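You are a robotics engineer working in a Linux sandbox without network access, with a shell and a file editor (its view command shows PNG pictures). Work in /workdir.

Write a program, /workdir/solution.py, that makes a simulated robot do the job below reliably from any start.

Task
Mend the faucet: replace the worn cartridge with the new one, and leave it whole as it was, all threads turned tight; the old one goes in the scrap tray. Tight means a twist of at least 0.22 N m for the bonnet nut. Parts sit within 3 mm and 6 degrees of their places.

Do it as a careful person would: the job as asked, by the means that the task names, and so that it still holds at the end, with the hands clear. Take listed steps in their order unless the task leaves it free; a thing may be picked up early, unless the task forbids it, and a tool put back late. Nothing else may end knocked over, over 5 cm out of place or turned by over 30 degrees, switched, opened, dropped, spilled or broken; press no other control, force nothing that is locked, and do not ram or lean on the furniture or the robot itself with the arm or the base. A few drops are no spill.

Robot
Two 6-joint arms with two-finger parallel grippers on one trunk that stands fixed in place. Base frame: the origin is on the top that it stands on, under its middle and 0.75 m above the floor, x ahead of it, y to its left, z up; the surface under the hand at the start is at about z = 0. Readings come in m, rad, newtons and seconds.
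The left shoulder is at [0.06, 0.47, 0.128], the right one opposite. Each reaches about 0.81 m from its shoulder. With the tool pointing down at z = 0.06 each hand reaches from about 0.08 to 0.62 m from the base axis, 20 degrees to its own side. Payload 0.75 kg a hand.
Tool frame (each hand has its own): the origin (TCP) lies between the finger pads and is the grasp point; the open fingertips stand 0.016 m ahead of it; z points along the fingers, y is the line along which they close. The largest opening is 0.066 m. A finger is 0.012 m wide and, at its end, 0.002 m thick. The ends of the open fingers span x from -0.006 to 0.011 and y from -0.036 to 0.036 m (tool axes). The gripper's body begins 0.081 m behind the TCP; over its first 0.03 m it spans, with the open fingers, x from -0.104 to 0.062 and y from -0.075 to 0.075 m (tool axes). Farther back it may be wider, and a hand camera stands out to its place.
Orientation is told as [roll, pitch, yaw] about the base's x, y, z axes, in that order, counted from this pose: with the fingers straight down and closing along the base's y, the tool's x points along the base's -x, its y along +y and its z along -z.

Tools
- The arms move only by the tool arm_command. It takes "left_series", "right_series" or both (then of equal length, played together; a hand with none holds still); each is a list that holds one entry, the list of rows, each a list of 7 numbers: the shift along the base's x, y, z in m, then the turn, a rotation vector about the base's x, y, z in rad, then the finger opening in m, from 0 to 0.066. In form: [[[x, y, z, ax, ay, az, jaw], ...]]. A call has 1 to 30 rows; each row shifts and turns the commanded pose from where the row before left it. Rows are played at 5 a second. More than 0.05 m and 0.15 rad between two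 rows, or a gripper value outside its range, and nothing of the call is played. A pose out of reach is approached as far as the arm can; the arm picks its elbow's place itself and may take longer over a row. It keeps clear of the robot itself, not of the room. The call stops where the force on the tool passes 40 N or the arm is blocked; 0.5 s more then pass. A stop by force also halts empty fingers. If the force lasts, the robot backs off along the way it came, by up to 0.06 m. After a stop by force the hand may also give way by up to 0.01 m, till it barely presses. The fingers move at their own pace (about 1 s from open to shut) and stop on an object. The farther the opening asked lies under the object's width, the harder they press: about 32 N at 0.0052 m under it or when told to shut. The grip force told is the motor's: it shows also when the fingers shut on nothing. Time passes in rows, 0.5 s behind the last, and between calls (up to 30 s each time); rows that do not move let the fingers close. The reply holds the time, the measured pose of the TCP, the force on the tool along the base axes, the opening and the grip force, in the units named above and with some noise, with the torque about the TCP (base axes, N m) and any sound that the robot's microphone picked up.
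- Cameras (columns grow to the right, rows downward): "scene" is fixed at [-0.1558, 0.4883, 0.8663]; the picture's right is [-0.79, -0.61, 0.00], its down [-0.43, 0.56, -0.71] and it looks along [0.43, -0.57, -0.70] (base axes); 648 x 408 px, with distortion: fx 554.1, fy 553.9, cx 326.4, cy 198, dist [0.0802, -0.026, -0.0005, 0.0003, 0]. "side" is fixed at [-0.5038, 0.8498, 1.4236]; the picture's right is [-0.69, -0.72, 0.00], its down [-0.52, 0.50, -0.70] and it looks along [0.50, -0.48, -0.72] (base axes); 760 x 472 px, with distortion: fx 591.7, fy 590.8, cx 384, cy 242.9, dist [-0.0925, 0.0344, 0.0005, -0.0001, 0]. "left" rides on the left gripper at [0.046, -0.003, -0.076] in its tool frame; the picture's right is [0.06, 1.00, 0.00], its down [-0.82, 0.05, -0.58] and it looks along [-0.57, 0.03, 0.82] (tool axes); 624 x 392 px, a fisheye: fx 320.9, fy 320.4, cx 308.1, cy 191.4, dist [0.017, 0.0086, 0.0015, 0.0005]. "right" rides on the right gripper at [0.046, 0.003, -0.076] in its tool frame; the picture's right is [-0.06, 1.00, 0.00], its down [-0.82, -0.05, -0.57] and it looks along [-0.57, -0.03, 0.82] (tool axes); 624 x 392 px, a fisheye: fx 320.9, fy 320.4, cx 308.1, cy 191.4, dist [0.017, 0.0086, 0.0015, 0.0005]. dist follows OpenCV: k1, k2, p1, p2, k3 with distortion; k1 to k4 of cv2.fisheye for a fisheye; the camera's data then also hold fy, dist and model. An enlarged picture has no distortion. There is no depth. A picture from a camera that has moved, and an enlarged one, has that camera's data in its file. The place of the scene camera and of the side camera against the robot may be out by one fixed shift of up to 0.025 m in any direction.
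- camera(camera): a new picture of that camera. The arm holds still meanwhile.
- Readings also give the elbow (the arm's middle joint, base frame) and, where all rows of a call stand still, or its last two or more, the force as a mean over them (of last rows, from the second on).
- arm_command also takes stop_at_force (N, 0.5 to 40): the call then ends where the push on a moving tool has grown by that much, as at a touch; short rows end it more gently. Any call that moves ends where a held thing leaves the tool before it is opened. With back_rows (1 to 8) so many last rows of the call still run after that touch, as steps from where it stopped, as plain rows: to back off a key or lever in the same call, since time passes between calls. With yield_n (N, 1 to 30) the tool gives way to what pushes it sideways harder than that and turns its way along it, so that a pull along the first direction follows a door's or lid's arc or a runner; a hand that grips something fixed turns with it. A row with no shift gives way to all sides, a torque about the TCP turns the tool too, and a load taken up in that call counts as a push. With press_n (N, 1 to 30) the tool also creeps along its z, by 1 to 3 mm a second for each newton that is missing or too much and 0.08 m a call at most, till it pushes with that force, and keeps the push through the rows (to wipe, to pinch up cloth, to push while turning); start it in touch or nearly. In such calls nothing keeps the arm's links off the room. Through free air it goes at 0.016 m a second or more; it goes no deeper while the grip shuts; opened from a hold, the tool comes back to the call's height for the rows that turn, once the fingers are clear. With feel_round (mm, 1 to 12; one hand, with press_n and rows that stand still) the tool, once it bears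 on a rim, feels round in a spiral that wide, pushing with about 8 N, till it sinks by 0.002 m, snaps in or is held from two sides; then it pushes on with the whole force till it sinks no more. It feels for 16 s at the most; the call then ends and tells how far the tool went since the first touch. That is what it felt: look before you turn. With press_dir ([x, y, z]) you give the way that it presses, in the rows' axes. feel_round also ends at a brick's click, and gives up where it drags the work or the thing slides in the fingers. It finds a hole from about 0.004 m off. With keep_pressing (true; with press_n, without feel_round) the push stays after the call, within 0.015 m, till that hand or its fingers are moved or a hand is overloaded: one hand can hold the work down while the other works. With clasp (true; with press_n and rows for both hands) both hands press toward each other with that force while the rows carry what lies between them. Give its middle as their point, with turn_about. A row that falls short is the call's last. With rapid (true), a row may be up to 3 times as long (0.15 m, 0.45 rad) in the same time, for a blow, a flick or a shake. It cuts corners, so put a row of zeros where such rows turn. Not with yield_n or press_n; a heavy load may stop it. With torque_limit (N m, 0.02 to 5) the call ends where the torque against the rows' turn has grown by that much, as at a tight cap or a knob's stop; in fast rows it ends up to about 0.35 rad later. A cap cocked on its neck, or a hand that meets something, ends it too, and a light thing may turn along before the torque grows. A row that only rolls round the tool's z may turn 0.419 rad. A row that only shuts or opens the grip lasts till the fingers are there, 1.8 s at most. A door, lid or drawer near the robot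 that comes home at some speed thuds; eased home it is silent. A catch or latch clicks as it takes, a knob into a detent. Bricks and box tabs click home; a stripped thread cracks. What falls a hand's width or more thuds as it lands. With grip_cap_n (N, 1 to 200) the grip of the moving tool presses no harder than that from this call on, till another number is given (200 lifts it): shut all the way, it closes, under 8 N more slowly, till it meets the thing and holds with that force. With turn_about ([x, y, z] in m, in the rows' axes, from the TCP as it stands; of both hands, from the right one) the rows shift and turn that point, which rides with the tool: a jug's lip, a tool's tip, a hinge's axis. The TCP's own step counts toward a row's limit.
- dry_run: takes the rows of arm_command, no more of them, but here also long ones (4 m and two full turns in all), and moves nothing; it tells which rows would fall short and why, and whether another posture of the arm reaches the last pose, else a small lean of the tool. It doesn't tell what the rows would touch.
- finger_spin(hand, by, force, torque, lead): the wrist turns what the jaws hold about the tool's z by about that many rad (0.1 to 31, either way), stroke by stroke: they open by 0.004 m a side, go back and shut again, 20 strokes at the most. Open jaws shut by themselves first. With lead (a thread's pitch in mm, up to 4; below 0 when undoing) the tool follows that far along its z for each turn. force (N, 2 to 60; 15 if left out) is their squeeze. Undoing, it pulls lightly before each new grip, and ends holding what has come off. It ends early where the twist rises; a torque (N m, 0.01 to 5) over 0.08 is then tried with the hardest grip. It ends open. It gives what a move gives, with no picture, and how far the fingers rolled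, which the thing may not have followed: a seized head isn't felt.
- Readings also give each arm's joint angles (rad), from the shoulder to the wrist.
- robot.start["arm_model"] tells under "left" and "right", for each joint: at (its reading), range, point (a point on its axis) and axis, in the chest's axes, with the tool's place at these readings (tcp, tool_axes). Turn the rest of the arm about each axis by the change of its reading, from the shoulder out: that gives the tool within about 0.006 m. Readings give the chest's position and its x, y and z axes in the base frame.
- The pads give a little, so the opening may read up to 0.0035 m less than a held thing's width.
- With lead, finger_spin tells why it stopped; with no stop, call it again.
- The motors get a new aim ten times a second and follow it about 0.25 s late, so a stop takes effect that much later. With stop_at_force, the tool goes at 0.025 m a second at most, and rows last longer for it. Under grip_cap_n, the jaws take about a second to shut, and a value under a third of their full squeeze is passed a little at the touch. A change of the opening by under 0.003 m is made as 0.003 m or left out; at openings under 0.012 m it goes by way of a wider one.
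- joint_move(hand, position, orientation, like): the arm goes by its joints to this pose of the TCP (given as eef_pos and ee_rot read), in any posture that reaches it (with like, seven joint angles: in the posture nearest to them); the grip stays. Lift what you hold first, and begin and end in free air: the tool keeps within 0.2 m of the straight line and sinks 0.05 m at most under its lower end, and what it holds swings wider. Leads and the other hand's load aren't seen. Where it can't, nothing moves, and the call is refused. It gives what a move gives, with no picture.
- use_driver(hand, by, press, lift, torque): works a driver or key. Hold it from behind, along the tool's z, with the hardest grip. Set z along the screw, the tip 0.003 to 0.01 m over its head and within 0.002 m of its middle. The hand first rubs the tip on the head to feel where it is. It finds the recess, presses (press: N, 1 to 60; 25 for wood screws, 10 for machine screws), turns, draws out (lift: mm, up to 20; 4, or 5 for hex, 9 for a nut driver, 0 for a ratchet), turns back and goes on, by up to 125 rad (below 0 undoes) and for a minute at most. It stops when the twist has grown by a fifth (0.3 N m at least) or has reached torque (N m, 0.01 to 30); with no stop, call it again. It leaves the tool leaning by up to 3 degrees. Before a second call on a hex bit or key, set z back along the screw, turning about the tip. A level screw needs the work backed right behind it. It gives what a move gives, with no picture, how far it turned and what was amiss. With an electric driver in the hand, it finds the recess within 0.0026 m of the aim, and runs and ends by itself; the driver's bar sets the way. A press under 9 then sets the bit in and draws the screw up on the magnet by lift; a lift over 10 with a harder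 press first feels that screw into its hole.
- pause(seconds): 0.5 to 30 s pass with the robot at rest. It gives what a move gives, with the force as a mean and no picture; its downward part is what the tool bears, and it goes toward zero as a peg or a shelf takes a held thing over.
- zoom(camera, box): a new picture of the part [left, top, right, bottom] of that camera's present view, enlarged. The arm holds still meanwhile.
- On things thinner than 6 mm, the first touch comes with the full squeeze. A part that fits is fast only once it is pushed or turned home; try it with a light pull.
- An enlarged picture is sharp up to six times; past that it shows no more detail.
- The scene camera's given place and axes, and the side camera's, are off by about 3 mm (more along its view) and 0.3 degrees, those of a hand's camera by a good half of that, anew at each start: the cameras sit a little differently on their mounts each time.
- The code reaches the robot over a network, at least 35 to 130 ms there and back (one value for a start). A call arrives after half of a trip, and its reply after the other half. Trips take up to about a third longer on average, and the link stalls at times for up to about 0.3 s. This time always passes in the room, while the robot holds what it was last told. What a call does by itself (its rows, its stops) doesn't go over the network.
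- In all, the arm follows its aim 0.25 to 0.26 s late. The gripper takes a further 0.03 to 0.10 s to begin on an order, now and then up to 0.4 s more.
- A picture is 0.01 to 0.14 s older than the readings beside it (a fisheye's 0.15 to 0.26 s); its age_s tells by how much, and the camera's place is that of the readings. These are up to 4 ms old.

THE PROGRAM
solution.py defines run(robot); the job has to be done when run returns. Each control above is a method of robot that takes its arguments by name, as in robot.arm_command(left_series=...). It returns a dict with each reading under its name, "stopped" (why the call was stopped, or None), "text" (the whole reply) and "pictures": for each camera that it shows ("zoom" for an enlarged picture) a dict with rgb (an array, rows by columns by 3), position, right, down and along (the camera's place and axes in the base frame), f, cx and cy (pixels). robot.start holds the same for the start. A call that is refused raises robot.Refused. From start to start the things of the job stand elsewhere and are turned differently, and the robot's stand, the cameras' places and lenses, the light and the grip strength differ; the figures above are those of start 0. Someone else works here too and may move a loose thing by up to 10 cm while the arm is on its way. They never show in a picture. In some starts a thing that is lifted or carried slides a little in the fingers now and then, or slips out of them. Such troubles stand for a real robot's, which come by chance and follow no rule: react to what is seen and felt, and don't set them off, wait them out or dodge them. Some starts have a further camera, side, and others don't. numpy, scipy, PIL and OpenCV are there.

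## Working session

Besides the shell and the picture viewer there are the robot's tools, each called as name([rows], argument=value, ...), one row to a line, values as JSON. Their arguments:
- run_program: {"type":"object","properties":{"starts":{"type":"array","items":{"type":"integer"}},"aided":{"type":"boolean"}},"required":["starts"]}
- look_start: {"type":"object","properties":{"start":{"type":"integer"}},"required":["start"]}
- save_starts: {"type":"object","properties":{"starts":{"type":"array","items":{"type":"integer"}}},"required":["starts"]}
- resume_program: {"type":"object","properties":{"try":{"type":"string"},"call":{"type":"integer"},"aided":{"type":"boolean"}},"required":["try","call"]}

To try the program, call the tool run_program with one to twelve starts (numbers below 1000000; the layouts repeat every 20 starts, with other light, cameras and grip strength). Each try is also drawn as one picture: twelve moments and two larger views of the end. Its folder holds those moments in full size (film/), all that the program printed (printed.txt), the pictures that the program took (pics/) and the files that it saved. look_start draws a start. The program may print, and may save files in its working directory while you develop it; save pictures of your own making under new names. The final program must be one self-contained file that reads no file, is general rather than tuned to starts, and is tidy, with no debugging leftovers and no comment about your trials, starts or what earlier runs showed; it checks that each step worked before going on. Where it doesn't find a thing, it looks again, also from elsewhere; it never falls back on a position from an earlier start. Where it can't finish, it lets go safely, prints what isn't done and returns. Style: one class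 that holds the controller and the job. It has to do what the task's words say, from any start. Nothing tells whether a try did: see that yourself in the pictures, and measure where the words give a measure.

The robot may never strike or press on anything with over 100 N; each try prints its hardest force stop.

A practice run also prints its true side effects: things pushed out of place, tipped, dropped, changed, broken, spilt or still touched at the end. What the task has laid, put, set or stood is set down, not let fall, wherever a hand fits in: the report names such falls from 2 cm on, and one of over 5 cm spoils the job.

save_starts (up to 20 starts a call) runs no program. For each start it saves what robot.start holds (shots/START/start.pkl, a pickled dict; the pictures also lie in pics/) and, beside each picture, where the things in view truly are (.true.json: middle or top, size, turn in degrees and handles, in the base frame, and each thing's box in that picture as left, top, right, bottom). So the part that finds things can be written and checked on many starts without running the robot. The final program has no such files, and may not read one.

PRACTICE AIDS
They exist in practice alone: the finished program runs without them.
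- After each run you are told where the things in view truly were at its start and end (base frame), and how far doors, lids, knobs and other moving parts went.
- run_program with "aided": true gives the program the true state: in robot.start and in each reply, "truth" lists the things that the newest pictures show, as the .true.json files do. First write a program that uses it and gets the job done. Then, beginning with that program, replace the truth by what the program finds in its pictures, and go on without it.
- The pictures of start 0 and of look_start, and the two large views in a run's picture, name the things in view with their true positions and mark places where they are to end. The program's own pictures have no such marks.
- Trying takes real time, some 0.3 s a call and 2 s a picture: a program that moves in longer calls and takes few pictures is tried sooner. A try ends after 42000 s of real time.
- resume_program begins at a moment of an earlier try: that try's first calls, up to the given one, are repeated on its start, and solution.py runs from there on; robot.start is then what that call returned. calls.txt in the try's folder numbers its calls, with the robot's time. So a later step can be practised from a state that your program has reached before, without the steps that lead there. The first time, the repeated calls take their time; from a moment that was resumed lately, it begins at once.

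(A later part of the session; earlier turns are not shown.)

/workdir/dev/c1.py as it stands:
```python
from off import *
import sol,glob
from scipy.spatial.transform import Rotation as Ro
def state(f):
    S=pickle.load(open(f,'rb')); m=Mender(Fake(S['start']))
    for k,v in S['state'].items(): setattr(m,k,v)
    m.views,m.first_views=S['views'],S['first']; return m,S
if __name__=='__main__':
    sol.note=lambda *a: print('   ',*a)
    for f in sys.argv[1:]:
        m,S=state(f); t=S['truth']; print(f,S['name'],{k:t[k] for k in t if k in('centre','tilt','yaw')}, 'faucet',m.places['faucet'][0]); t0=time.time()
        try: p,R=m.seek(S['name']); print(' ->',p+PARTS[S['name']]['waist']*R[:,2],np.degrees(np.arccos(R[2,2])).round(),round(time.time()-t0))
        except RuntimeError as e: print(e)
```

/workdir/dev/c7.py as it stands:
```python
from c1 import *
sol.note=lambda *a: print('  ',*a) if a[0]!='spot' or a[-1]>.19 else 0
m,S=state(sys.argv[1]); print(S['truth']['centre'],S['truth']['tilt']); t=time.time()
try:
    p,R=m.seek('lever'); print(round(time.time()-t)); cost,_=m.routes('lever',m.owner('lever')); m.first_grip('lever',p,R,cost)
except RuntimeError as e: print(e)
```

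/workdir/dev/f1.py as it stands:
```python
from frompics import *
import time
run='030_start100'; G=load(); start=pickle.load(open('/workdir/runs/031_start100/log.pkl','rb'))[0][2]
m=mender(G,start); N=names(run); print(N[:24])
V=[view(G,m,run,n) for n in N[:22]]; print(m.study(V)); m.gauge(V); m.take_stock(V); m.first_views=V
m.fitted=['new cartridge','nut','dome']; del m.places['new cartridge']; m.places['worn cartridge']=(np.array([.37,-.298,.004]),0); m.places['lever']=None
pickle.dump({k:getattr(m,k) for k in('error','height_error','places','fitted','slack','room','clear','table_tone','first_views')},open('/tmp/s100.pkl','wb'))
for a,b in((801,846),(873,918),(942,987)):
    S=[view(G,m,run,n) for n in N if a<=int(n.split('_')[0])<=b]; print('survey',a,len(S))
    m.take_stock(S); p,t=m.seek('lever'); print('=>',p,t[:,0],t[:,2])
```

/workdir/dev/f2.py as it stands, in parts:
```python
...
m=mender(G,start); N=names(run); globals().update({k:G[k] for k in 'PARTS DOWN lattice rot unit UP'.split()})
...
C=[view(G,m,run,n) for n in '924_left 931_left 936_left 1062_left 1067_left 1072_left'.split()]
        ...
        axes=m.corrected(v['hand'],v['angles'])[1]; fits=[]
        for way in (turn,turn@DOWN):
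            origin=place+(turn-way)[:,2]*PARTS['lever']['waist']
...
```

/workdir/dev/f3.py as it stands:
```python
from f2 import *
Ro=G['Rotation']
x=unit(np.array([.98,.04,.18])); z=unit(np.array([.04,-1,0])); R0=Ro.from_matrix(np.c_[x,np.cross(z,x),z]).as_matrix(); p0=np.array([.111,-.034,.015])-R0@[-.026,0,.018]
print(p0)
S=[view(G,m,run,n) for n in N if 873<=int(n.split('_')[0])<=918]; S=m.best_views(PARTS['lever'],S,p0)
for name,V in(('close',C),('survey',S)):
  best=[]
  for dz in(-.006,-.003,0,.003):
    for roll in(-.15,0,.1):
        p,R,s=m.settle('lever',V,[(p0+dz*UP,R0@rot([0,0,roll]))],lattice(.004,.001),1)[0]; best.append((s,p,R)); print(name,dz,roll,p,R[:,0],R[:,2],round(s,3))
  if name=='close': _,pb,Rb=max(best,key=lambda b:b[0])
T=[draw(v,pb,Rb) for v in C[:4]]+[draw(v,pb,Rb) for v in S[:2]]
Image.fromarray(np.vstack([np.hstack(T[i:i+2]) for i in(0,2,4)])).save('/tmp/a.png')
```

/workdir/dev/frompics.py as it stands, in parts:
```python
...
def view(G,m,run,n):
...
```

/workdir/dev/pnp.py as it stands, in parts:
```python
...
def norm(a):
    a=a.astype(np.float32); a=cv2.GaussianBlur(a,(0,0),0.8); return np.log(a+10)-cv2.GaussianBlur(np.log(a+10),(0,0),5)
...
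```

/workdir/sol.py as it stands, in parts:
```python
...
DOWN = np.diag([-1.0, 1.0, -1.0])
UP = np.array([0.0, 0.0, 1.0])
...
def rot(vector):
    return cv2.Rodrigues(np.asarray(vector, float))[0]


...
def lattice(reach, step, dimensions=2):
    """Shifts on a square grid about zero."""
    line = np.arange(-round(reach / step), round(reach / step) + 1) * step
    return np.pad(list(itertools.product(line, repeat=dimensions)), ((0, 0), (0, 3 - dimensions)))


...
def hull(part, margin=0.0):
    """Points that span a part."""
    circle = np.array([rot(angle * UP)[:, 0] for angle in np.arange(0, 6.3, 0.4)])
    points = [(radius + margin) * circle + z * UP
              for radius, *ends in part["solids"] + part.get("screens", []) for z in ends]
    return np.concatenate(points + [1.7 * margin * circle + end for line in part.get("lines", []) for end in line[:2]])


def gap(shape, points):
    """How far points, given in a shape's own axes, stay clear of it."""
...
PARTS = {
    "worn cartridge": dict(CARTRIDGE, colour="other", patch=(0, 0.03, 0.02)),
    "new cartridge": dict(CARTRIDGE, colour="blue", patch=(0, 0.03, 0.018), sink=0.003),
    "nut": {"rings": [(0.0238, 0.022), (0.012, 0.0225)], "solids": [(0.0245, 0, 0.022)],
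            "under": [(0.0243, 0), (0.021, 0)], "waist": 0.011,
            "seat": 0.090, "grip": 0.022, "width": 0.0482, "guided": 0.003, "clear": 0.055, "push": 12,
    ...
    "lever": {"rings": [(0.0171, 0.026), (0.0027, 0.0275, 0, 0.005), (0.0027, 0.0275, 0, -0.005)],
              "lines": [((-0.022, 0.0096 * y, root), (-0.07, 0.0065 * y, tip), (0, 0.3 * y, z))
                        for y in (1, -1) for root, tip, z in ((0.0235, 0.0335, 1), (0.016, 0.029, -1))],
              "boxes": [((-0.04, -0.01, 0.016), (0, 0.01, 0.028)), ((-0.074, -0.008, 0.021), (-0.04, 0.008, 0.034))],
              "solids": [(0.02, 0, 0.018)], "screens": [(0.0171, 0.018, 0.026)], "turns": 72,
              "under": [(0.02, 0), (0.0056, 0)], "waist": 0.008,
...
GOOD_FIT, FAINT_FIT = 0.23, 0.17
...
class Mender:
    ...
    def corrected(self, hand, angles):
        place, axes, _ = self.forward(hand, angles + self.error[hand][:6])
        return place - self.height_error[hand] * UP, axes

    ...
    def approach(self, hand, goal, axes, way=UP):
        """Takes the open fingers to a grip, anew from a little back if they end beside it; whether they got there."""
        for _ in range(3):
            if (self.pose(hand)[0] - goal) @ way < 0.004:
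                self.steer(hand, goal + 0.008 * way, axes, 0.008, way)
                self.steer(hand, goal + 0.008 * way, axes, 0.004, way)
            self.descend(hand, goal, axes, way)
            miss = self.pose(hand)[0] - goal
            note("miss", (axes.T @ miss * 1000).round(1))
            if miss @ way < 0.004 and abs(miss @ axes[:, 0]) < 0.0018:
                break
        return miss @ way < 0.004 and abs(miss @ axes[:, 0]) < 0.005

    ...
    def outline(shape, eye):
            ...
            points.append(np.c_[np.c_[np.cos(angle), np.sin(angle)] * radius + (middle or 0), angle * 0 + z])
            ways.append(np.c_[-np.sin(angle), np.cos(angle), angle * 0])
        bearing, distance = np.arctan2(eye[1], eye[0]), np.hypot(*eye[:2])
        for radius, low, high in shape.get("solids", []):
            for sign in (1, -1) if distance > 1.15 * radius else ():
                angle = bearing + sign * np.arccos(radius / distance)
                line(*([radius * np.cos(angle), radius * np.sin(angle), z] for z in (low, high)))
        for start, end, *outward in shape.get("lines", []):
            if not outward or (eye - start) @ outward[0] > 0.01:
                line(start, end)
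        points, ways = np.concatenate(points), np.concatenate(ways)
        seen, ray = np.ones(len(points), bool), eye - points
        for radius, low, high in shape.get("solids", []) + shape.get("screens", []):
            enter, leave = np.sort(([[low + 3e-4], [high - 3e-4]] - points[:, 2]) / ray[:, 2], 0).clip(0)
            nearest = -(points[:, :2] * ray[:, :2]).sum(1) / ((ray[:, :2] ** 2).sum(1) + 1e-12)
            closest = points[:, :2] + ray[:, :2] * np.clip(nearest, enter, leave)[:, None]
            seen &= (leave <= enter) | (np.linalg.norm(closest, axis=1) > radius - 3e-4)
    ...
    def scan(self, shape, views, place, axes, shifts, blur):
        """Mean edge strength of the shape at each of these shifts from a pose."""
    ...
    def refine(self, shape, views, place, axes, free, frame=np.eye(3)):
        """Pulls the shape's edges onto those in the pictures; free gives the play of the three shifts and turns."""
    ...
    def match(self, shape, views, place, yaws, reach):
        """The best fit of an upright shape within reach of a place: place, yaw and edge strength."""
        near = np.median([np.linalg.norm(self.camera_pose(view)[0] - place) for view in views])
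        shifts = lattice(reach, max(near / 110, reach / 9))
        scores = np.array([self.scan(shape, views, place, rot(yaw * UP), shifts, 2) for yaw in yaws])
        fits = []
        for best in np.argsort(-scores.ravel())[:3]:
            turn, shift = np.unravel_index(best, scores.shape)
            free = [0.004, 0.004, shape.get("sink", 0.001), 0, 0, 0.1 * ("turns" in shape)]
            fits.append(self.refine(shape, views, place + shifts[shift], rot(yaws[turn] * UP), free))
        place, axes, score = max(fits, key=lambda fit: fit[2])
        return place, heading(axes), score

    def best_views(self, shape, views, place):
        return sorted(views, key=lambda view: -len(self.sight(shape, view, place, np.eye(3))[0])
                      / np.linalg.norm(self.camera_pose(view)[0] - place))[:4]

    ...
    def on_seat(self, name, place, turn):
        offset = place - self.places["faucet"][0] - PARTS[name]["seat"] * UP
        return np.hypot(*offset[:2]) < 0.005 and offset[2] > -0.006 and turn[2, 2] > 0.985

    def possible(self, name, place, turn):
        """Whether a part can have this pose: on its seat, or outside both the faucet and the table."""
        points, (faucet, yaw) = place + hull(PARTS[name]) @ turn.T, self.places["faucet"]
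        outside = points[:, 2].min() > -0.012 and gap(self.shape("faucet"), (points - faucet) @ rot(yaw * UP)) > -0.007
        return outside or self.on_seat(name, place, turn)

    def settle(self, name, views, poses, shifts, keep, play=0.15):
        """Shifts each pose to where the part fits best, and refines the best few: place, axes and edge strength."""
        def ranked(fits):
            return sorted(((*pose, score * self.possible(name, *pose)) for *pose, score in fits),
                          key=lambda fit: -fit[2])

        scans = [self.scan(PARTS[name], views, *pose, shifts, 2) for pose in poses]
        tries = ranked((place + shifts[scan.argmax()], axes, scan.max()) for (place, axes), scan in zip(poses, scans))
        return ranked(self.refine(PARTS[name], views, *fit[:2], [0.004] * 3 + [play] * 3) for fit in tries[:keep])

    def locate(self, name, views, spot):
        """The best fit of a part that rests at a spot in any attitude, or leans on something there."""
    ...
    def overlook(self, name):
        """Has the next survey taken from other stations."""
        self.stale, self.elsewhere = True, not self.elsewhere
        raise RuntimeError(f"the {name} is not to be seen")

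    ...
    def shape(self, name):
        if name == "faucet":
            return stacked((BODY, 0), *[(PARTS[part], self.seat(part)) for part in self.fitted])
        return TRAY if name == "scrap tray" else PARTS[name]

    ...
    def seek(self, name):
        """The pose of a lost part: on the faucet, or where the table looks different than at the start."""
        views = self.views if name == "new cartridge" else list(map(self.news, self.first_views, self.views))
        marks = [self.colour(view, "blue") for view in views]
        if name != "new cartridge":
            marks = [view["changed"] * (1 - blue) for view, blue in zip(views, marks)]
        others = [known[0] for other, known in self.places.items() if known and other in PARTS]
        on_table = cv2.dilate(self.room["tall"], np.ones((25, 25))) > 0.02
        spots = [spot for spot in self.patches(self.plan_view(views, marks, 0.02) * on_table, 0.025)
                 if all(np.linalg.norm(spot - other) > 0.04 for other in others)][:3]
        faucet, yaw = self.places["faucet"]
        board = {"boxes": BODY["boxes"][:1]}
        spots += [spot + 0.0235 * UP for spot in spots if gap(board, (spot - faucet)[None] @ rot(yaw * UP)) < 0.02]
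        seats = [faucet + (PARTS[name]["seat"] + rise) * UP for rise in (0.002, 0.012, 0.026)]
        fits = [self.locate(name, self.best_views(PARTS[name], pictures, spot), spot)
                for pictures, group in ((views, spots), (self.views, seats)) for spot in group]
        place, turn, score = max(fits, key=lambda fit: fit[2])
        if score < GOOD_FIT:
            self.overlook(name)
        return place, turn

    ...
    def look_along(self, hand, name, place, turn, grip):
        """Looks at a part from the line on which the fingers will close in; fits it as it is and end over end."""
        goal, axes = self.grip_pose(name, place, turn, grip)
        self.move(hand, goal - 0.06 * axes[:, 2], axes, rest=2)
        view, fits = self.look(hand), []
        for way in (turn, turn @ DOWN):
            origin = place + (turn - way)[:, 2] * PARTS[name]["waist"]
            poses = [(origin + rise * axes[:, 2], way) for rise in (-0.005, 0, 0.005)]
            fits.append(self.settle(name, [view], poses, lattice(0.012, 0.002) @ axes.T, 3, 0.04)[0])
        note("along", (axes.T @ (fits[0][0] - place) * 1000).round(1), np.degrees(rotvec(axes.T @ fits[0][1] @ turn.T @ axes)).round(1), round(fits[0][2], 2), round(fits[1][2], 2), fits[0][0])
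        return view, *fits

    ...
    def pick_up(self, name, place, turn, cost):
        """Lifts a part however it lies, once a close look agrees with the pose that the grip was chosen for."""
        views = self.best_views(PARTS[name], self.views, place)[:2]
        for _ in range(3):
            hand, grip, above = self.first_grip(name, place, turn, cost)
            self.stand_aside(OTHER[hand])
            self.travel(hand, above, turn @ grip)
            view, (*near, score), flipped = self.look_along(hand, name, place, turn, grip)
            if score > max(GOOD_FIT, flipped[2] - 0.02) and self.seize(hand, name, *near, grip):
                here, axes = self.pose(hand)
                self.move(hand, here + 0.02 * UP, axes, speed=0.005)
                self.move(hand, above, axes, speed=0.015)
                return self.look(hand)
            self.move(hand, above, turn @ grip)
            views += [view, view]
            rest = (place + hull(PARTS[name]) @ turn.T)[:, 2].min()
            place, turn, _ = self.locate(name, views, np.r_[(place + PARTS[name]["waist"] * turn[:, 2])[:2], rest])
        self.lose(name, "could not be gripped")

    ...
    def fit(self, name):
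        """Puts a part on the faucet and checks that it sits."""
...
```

View /tmp/a.png

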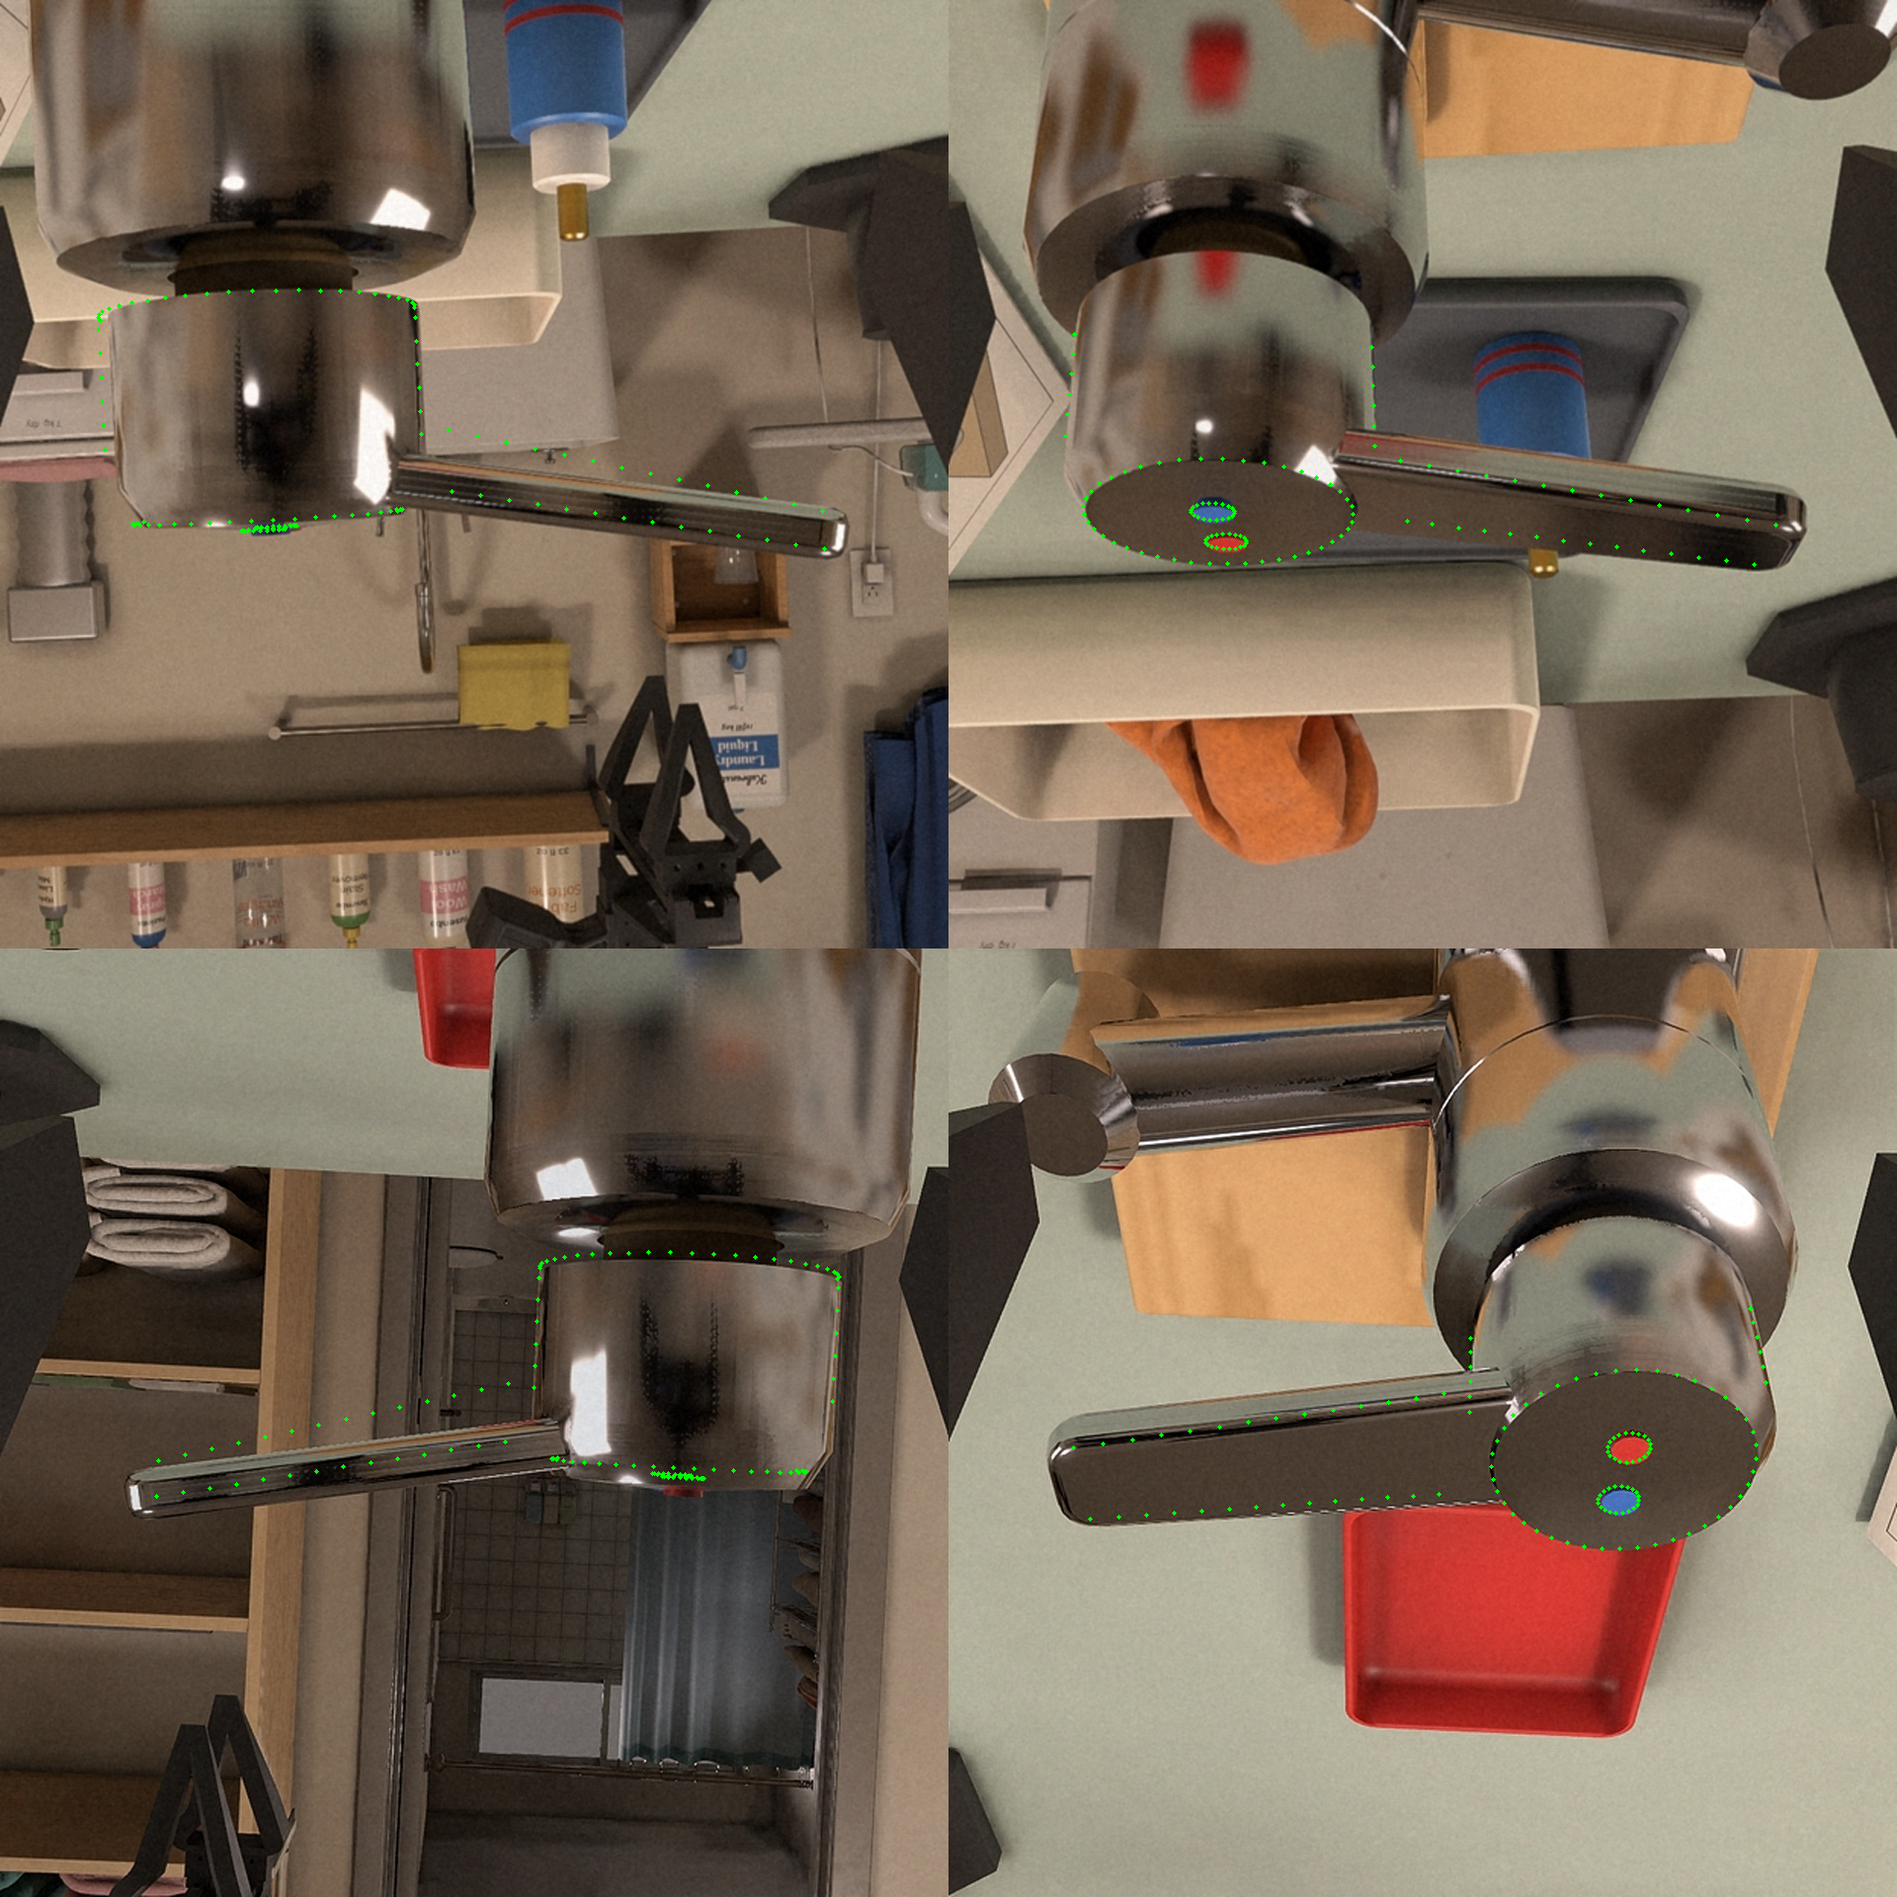

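```bash
cd /workdir && python - <<'E'
s=open('sol.py').read()
def rep(old,new):
    global s
    assert s.count(old)==1,old
    s=s.replace(old,new)
rep('''              "lines": [((-0.022, 0.0096 * y, root), (-0.07, 0.0065 * y, tip), (0, 0.3 * y, z))
                        for y in (1, -1) for root, tip, z in ((0.0235, 0.0335, 1), (0.016, 0.029, -1))],
''','''              "lines": [((-0.022, 0.0096 * y, root), (-0.07, 0.0065 * y, root + 0.009), (0, 0.3 * y, z), (0, y, 0.5 * z))
                        for y in (1, -1) for root, z in ((0.025, 1), (0.0198, -1))],
''')
rep('''"solids": [(0.02, 0, 0.018)], "screens": [(0.0171, 0.018, 0.026)]''','''"solids": [(0.02, 0, 0.021)], "screens": [(0.0171, 0.021, 0.026)]''')
rep('''            if not outward or (eye - start) @ outward[0] > 0.01:''','''            if not outward or (outward @ (eye - start)).max() > 0.01:''')
rep('''        """Whether a part can have this pose: on its seat, or outside both the faucet and the table."""
        points, (faucet, yaw) = place + hull(PARTS[name]) @ turn.T, self.places["faucet"]
        outside = points[:, 2].min() > -0.012 and gap(self.shape("faucet"), (points - faucet) @ rot(yaw * UP)) > -0.007
        return outside or self.on_seat(name, place, turn)
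''','''        """Whether a part can have this pose: on its seat, or borne by something and outside faucet and table."""
        faucet, yaw = self.places["faucet"]
        points = (place - faucet + hull(PARTS[name]) @ turn.T) @ rot(yaw * UP)
        off_axis = np.hypot(*(place - faucet + PARTS[name]["waist"] * turn[:, 2])[:2])
        borne = points[:, 2].min() < 0.04 or off_axis < 0.025 or bool(self.held)
        outside = points[:, 2].min() > -0.012 and gap(self.shape("faucet"), points) > -0.007
        return borne and outside or self.on_seat(name, place, turn)
''')
rep('''        fits = [self.locate(name, self.best_views(PARTS[name], pictures, spot), spot)
                for pictures, group in ((views, spots), (self.views, seats)) for spot in group]
        place, turn, score = max(fits, key=lambda fit: fit[2])
        if score < GOOD_FIT:
            self.overlook(name)
''','''        fits = []
        for pictures, group, clutter in ((views, spots, 0.0), (self.views, seats, 0.07)):
            for spot in group:
                *pose, score = self.locate(name, self.best_views(PARTS[name], pictures, spot), spot)
                fits.append((*pose, score - clutter))
        place, turn, score = max(fits, key=lambda fit: fit[2])
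        if score < FAINT_FIT:
            self.overlook(name)
''')
rep('''        for way in (turn, turn @ DOWN):''','''        for way in (turn, turn * [1, -1, -1]):''')
rep('''        for _ in range(3):
            hand, grip, above = self.first_grip''','''        for least in (GOOD_FIT, FAINT_FIT, 0.7 * FAINT_FIT):
            hand, grip, above = self.first_grip''')
rep('''if score > max(GOOD_FIT, flipped[2] - 0.02) and''','''if score > max(least, flipped[2] - 0.02) and''')
open('sol.py','w').write(s)
E
sed -i 's/turn@DOWN/turn*[1,-1,-1]/' dev/f2.py; cd dev; python f2.py; python f3.py | head -13;  (python f1.py > /tmp/f1.txt &) ; for i in 0 1 2 3 4 5; do (python c7.py cache/029_start74_$i.pkl > /tmp/c7_$i.txt &); done; nproc; cat yaws.py holds.py | head -40
```

```text
924_left [ 0.1371 -0.018   0.0129] 0.15 0.1
931_left [ 0.1231 -0.0097  0.0097] 0.17 0.16
936_left [ 0.1258 -0.0115  0.0109] 0.18 0.2
1062_left [ 0.1363 -0.0179  0.0139] 0.17 0.1
1067_left [ 0.1347 -0.0182  0.0119] 0.18 0.09
1072_left [ 0.1374 -0.018   0.0129] 0.2 0.09
[ 0.137 -0.017  0.016] [0.9809 0.0804 0.1769] [ 0.0867 -0.9958 -0.0282] 0.2146401077625098
[ 0.1358 -0.015   0.0197]
close -0.006 -0.15 [ 0.137  -0.0179  0.0145] [0.9815 0.0716 0.1774] [ 0.0723 -0.9974  0.0024] 0.225
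close -0.006 0 [ 0.1369 -0.0179  0.0145] [0.9805 0.0732 0.1825] [ 0.074  -0.9973  0.0022] 0.227
close -0.006 0.1 [ 0.137  -0.0184  0.0139] [0.8898 0.1003 0.4453] [ 0.0939 -0.9949  0.0365] 0.0
close -0.003 -0.15 [ 0.1369 -0.0177  0.0147] [0.9821 0.0719 0.1743] [ 0.0736 -0.9973 -0.0035] 0.224
close -0.003 0 [ 0.1369 -0.0177  0.0148] [0.9809 0.0733 0.1803] [ 0.0748 -0.9972 -0.0018] 0.228
close -0.003 0.1 [ 0.1369 -0.0181  0.0144] [0.9111 0.0889 0.4025] [ 0.0889 -0.9959  0.0189] 0.0
close 0 -0.15 [ 0.1369 -0.0176  0.0151] [0.9823 0.0728 0.1729] [ 0.0753 -0.9971 -0.0084] 0.221
close 0 0 [ 0.137  -0.0172  0.0158] [0.9803 0.0787 0.1811] [ 0.0837 -0.9963 -0.0202] 0.211
close 0 0.1 [ 0.1368 -0.0175  0.0154] [0.9559 0.0585 0.2877] [ 0.0619 -0.9981 -0.0029] 0.184
close 0.003 -0.15 [ 0.1378 -0.0151  0.0198] [0.9835 0.0808 0.1619] [ 0.0913 -0.9941 -0.0585] 0.176
close 0.003 0 [ 0.137  -0.0169  0.0164] [0.9806 0.0793 0.1791] [ 0.0857 -0.9959 -0.0285] 0.217
close 0.003 0.1 [ 0.1381 -0.0133  0.023 ] [0.9629 0.0469 0.2658] [ 0.0732 -0.9933 -0.0899] 0.149
2
import sys,re,glob
for r in sorted(sum((glob.glob(f'/workdir/runs/{a}*') for a in sys.argv[1:]),[])):
    try: L=open(r+'/out.txt').read().split('\n')
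    except: continue
    ev=[]; held=False
    for l in L:
        if ' cam ' in l:
            held=False; m=re.search(r'faucet \[.*?\] (-?\d+)',l); ty=int(m[1])+90 if m else None
            m=re.search(r'lever \[.*?\] (-?\d+)',l); ly=int(m[1])+90 if m else None
        if '# hold' in l: held=l.split()[2]
        m=re.search(r'# faucet \[.*\] (\S+) (\S+)',l)
        if m and ty is not None: ev.append((held,float(m[1])-ty,ly-ty if ly is not None else None))
    k=[i for i,e in enumerate(ev) if e[0]=='lever']
    if k: i=k[-1]; print(r[-11:],'before %.1f %.1f held %.1f after %.1f | true lever err'%(ev[i-2][1],ev[i-1][1],ev[i][1],ev[i+1][1]),ev[-1][2])
import sys,glob,re
for d in sorted(sum([glob.glob(f'/workdir/runs/{p}*') for p in sys.argv[1:]],[])):
    try: L=open(d+'/out.txt').read().split('\n')
    except: continue
    o=[]
    for l in L:
        if '# hold' in l:
            a,b=[[float(x) for x in t.split()] for t in re.findall(r'\[([^]]*)\]',l)]; n=l.split()[2][:3]; sc=float(l.split()[-1])
            o.append(n+(f'({a[0]:.0f},{a[2]:.0f},{b[1]:.0f}d,{sc})' if abs(a[0])>2.6 or abs(a[2])>3.2 or abs(b[1])>3.5 or sc<.25 else ''))
        if 'TROUBLE' in l: o.append('!'+l.split('TROUBLE')[1][:28])
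    print(d.split('/')[-1],' '.join(o[:24]))
```

View /tmp/a.png

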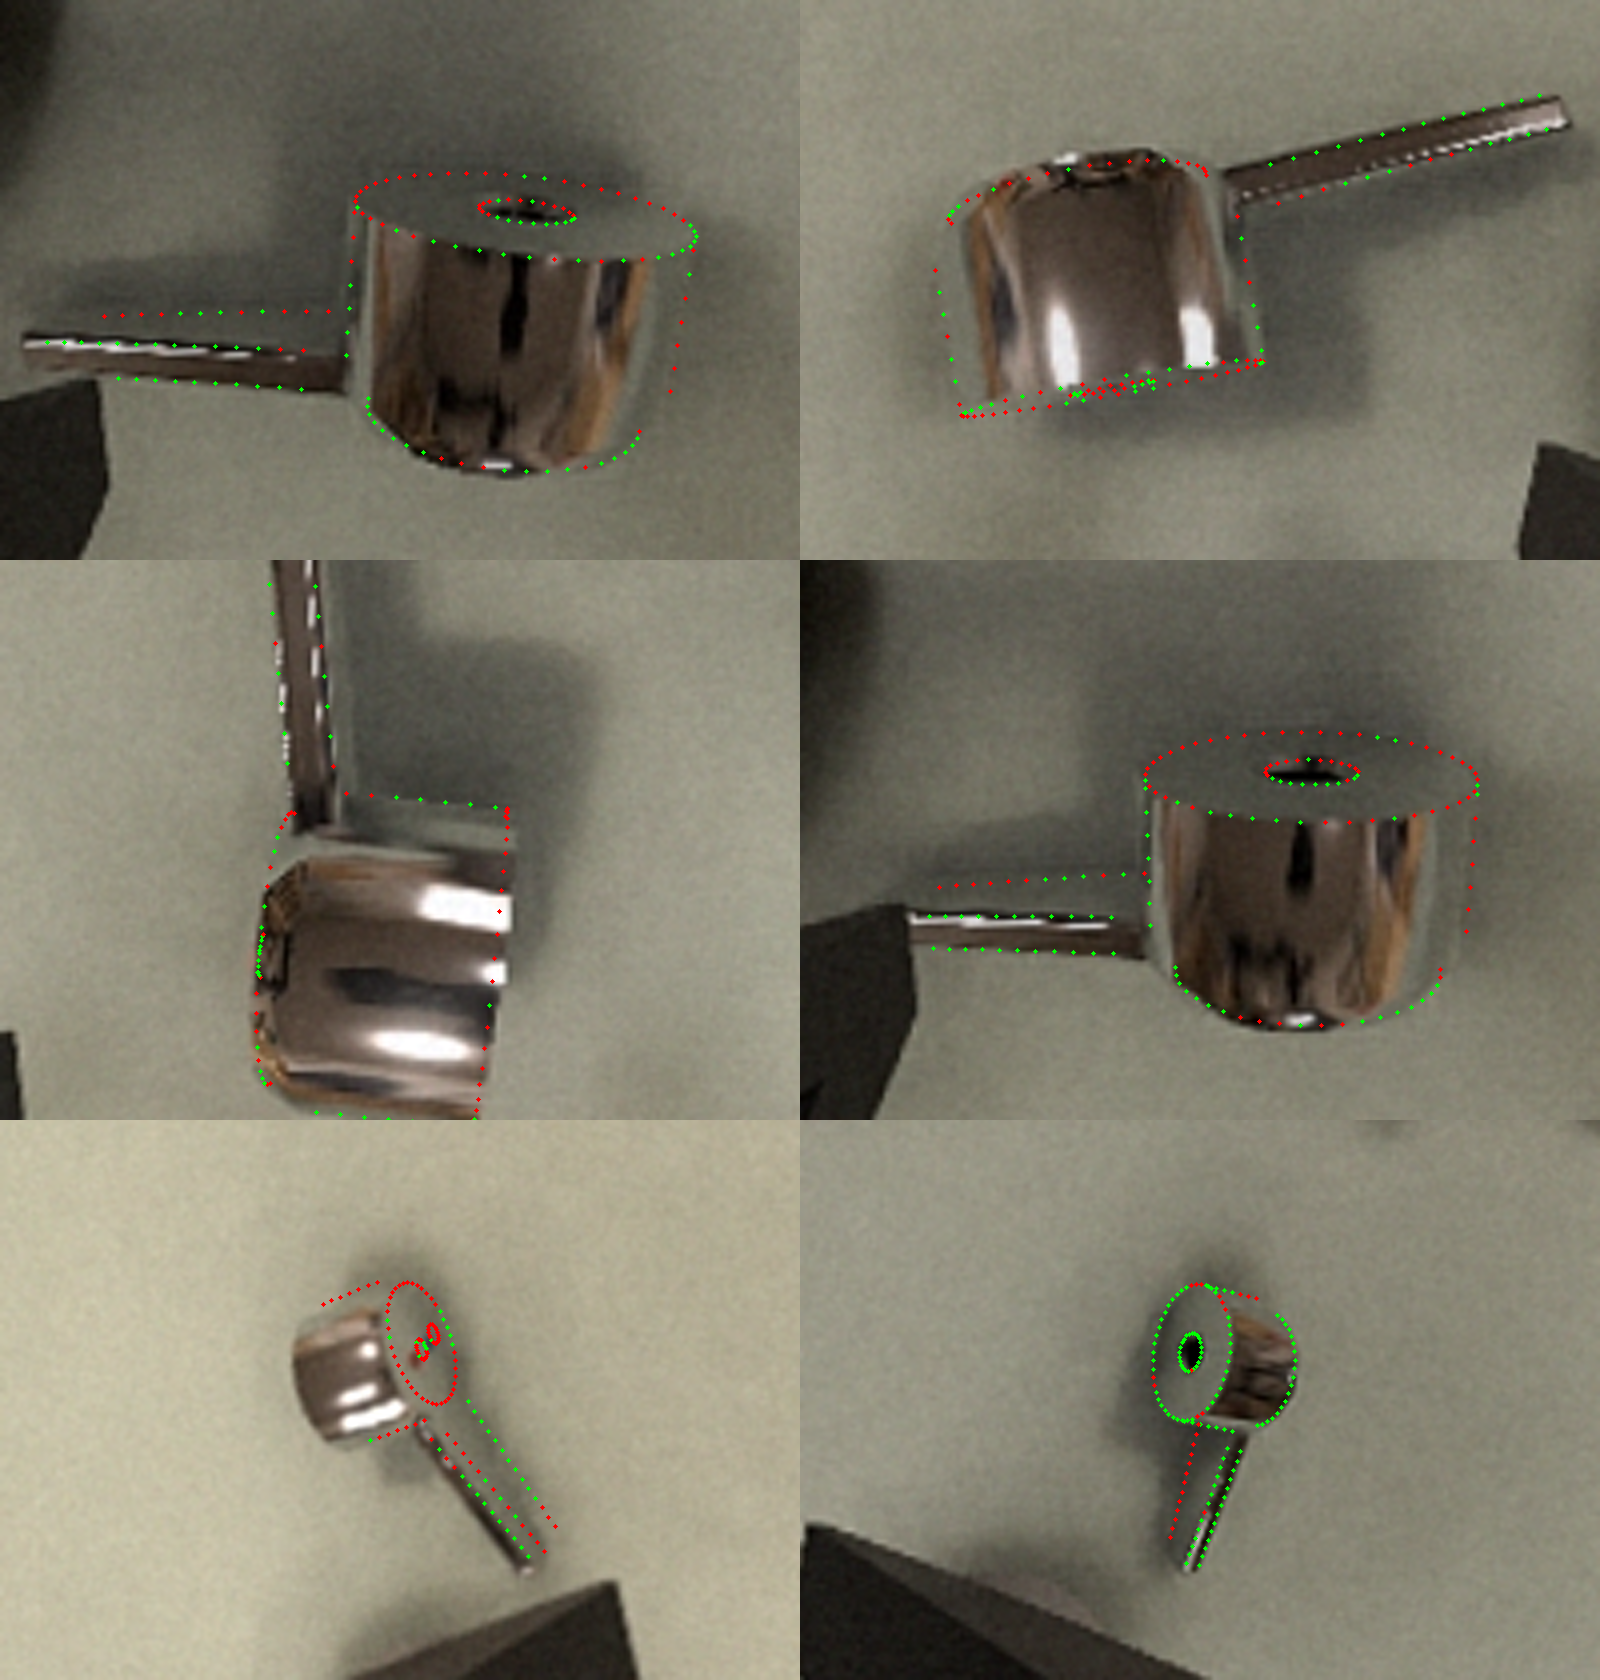

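```bash
sleep 560; cat /tmp/f1.txt; tail -n 20 /tmp/c7_*.txt; pgrep -fa 'c7.py|f1.py'
```

```text
['005_left', '007_left', '010_left', '012_left', '014_left', '017_left', '019_left', '022_left', '024_left', '026_left', '029_left', '034_right', '036_right', '039_right', '041_right', '043_right', '046_right', '048_right', '051_right', '053_right', '055_right', '058_right', '064_right', '090_right']
491
stock faucet [ 0.3689 -0.0759  0.0003] 0.01 0.36
stock scrap tray [ 0.3702 -0.2955 -0.0043] 0.0 0.47
stock new cartridge [0.3054 0.1452 0.0046] -0.0 0.52
survey 801 22
stock faucet [ 0.3707 -0.0818  0.0006] -0.04 0.4
stock scrap tray [ 0.37   -0.2956 -0.0044] 0.0 0.44
stock worn cartridge [ 0.372  -0.2973  0.0034] 0.0 0.4
spot [ 0.136 -0.028  0.   ] [ 0.1373 -0.0173  0.017 ] 89.0 0.28
spot [0.3   0.148 0.   ] [0.2924 0.1531 0.012 ] 74.0 0.13
spot [ 0.384 -0.172  0.   ] [ 0.3854 -0.1958  0.0381] 100.0 0.16
spot [ 0.384  -0.172   0.0235] [ 0.3525 -0.1819  0.0416] 104.0 0.12
spot [ 0.3707 -0.0818  0.128 ] [ 0.3661 -0.0705  0.1817] 120.0 0.18
spot [ 0.3707 -0.0818  0.138 ] [ 0.3663 -0.1084  0.1657] 131.0 0.16
spot [ 0.3707 -0.0818  0.152 ] [ 0.3694 -0.0772  0.1653] 66.0 0.19
=> [ 0.1373 -0.0173  0.017 ] [0.9894 0.0436 0.1386] [ 0.0425 -0.999   0.0111]
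survey 873 22
stock faucet [ 0.3707 -0.0815  0.0001] -0.03 0.44
stock scrap tray [ 0.37   -0.2955 -0.0043] 0.0 0.45
stock worn cartridge [ 0.3721 -0.2973  0.0026] -0.0 0.37
spot [ 0.132 -0.028  0.   ] [ 0.1362 -0.0202  0.0126] 91.0 0.26
spot [0.3   0.148 0.   ] [0.292  0.1564 0.0073] 87.0 0.0
spot [ 0.384 -0.172  0.   ] [ 0.3974 -0.2016  0.0156] 106.0 0.16
spot [ 0.384  -0.172   0.0235] [ 0.3541 -0.1816  0.0463] 105.0 0.12
spot [ 0.3707 -0.0815  0.128 ] [ 0.3862 -0.0731  0.1297] 62.0 0.18
spot [ 0.3707 -0.0815  0.138 ] [ 0.3658 -0.096   0.1737] 87.0 0.18
spot [ 0.3707 -0.0815  0.152 ] [ 0.3631 -0.0721  0.1835] 120.0 0.17
=> [ 0.1362 -0.0202  0.0126] [0.9938 0.0395 0.1036] [ 0.0419 -0.9989 -0.0208]
survey 942 22
stock faucet [ 0.3707 -0.0815  0.    ] -0.03 0.44
stock scrap tray [ 0.37   -0.2954 -0.0044] 0.0 0.45
stock worn cartridge [ 0.3721 -0.2971  0.0024] -0.0 0.38
spot [ 0.132 -0.032  0.   ] [ 0.1372 -0.0171  0.0172] 90.0 0.27
spot [0.3   0.148 0.   ] [0.2918 0.1594 0.0097] 78.0 0.11
spot [ 0.384 -0.172  0.   ] [ 0.3789 -0.1963  0.012 ] 63.0 0.16
spot [ 0.384  -0.172   0.0235] [ 0.3682 -0.1318  0.0481] 90.0 0.15
spot [ 0.3707 -0.0815  0.128 ] [ 0.364  -0.0961  0.17  ] 87.0 0.24
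spot [ 0.3707 -0.0815  0.138 ] [ 0.3943 -0.0746  0.1531] 135.0 0.09
spot [ 0.3707 -0.0815  0.152 ] [ 0.3727 -0.0632  0.1536] 57.0 0.18
=> [ 0.1372 -0.0171  0.0172] [0.99   0.044  0.1342] [ 0.0444 -0.999   0.0005]
==> /tmp/c7_0.txt <==
[0.206, 0.064, 0.038] 47
   spot [0.228 0.064 0.   ] [0.2462 0.0567 0.0415] 86.0 0.2
   spot [0.228  0.064  0.0235] [0.24   0.0444 0.0404] 47.0 0.35
395
   grip left (11, 22) 3.5 1.5 17

==> /tmp/c7_1.txt <==
[0.206, 0.064, 0.038] 47
   spot [0.224 0.064 0.   ] [0.2355 0.0611 0.0587] 135.0 0.21
   spot [0.224  0.064  0.0235] [0.2399 0.045  0.0386] 44.0 0.29
354
   grip left (11, 22) 3.4 1.4 14

==> /tmp/c7_2.txt <==
[0.206, 0.064, 0.038] 47
   spot [0.224 0.064 0.   ] [0.236  0.0614 0.057 ] 129.0 0.22
   spot [0.224  0.064  0.0235] [0.2415 0.0461 0.0384] 43.0 0.29
363
   grip left (11, 22) 2.3 0.2 13

==> /tmp/c7_3.txt <==
[0.206, 0.064, 0.038] 47
   spot [0.228  0.064  0.0235] [0.2401 0.0441 0.0406] 47.0 0.35
362
   grip left (11, 22) 3.5 1.5 18

==> /tmp/c7_4.txt <==
[0.206, 0.064, 0.038] 47
   spot [0.224 0.064 0.   ] [0.2353 0.061  0.0563] 129.0 0.21
   spot [0.224  0.064  0.0235] [0.241  0.0458 0.038 ] 43.0 0.28
   spot [0.3206 0.0482 0.128 ] [0.3038 0.0368 0.1484] 96.0 0.2
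356
   grip left (11, 22) 2.4 0.4 13

==> /tmp/c7_5.txt <==
[0.206, 0.064, 0.038] 47
   spot [0.228  0.064  0.0235] [0.2407 0.0442 0.0407] 47.0 0.34
364
   grip left (11, 22) 3.2 1.2 17
```

```bash
cd /workdir/dev && cat > f5.py <<'E'
from f2 import *
Ro=G['Rotation']
def mk(p,x,z): x,z=np.array(x),np.array(z); return np.array(p),Ro.from_matrix(np.c_[x,np.cross(z,x),z]).as_matrix()
pri=[mk([.1373,-.0173,.017],[.9894,.0436,.1386],[.0425,-.999,.0111]),mk([.1362,-.0202,.0126],[.9938,.0395,.1036],[.0419,-.9989,-.0208])]
tp,tR=mk([.1369,-.0179,.0145],[.9805,.0732,.1825],[.074,-.9973,.0022])
for v in C:
  axes=m.corrected(v['hand'],v['angles'])[1]
  print(v['n'],'at truth',round(m.refine(PARTS['lever'],[v],tp,tR,[.004]*3+[.04]*3)[2],2),m.scan(PARTS['lever'],[v],tp,tR,np.zeros((1,3)),2).round(2))
  for place,turn in pri:
    fits=[]
    for way in (turn,turn*[1,-1,-1]):
        origin=place+(turn-way)[:,2]*PARTS['lever']['waist']
        poses=[(origin+r*axes[:,2],way) for r in(-.005,0,.005)]
        fits.append(m.settle('lever',[v],poses,lattice(.012,.002)@axes.T,3,.04)[0])
    print('   ',((fits[0][0]-tp)@axes*1000).round(1),round(fits[0][2],2),round(fits[1][2],2))
S=[view(G,m,run,n) for n in N if 873<=int(n.split('_')[0])<=918]; S=m.best_views(PARTS['lever'],S,tp)[:2]
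for v in C[:4]:
    p,R,s=m.locate('lever',S+[v,v],np.array([.137,-.028,0])); print(R[:,0],R[:,2])
E
time python f5.py
```

```text
924_left at truth 0.21 [0.26]
    [-0.7  0.5  2.5] 0.21 0.11
    [0.  0.3 1.2] 0.21 0.08
931_left at truth 0.19 [0.23]
    [-4.3 13.7 -3.8] 0.19 0.21
    [-4.  13.8 -4.4] 0.19 0.2
936_left at truth 0.23 [0.19]
    [ 1.2 -0.2 -3.5] 0.24 0.22
    [14.7  7.7 -3.5] 0.09 0.23
1062_left at truth 0.23 [0.28]
    [ 0.8  0.1 -2.3] 0.22 0.08
    [ 1.   0.2 -2.6] 0.21 0.08
1067_left at truth 0.19 [0.26]
    [ 0.8 -0.3 -2. ] 0.21 0.13
    [-1.6 -1.5  5.1] 0.21 0.12
1072_left at truth 0.21 [0.29]
    [ 1.8 -0.  -5. ] 0.24 0.12
    [ 1.3 -0.3 -3.4] 0.23 0.11
spot [ 0.137 -0.028  0.   ] [ 0.1385 -0.0159  0.0192] 91.0 0.24
[0.9878 0.0612 0.1431] [ 0.0651 -0.9976 -0.0231]
spot [ 0.137 -0.028  0.   ] [ 0.1425 -0.0255  0.026 ] 160.0 0.23
[ 0.9668  0.2016 -0.157 ] [-0.0829 -0.334  -0.9389]
spot [ 0.137 -0.028  0.   ] [ 0.1368 -0.0189  0.0155] 85.0 0.28
[0.9907 0.0383 0.1308] [ 0.0267 -0.9956  0.0893]
spot [ 0.137 -0.028  0.   ] [ 0.1384 -0.0162  0.0187] 91.0 0.24
[0.9892 0.0542 0.136 ] [ 0.0574 -0.9982 -0.0196]
real	0m52.180s
user	0m52.022s
sys	0m0.277s
```

```bash
cd /workdir && python - <<'E'
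s=open('sol.py').read()
def rep(old,new):
    global s
    assert s.count(old)==1,old
    s=s.replace(old,new)
rep('''    def settle(self, name, views, poses, shifts, keep, play=0.15):''','''    def settle(self, name, views, poses, shifts, keep, play=0.15, pull=0.0):''')
rep('''        scans = [self.scan(PARTS[name], views, *pose, shifts, 2) for pose in poses]''','''        scans = [self.scan(PARTS[name], views, *pose, shifts, 2) - pull * np.linalg.norm(shifts, axis=1) for pose in poses]''')
rep('''lattice(0.012, 0.002) @ axes.T, 3, 0.04)[0])''','''lattice(0.012, 0.002) @ axes.T, 3, play=0.04, pull=4)[0])''')
open('sol.py','w').write(s)
E
cd dev; sed -i 's/3,.04)\[0\])/3,.04,4)[0])/; /^S=/,$d' f5.py; python f5.py; cat d5.py
```

```text
924_left at truth 0.21 [0.26]
    [-0.7  0.5  2.5] 0.21 0.11
    [0.  0.3 1.2] 0.21 0.08
931_left at truth 0.19 [0.23]
    [-4.3 13.7 -3.8] 0.19 0.21
    [-4.  13.8 -4.4] 0.19 0.2
936_left at truth 0.23 [0.19]
    [ 1.2 -0.2 -3.5] 0.24 0.22
    [14.7  7.7 -3.5] 0.09 0.23
1062_left at truth 0.23 [0.28]
    [ 0.8  0.1 -2.3] 0.22 0.06
    [ 1.   0.2 -2.6] 0.21 0.06
1067_left at truth 0.19 [0.26]
    [ 0.8 -0.3 -2. ] 0.21 0.11
    [-1.6 -1.5  5.1] 0.21 0.1
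1072_left at truth 0.21 [0.29]
    [ 1.8 -0.  -5. ] 0.24 0.11
    [ 1.3 -0.3 -3.4] 0.23 0.1
class End(BaseException): pass

DROPS=('lever',)
class Dev(Mender):
    def put_away(s,h):
        name=s.held[h][0]
        if name in s.done or name not in DROPS:
            super().put_away(h)
            if name==DROPS[-1]: raise End()
            return
        s.done.add(name); p,R=s.pose(h)
        if name=='lever': s.move(h,p+[*s.rng.normal(0,.008,2),s.rng.uniform(0.01,.03)],R)
        else:
            q=s.parking_spot(h,name); b=s.bearing(h,q)[0]; s.travel(h,np.r_[q[:2],.2],facing(b))
            s.move(h,np.r_[q[:2],.15],facing(b,s.rng.uniform(.3,1.2)))
        del s.held[h]; s.grip(h,PARTS[name]['width']+.004); s.grip(h,OPEN); note('DROP',name); s.lose(name,'dropped')
    def work(s):
        s.done=set(); s.rng=np.random.default_rng(int(abs(s.now['right_eef_pos'][0]*1e4+s.now['left_joint angles'][3]*1e6)))
        super().work()
```

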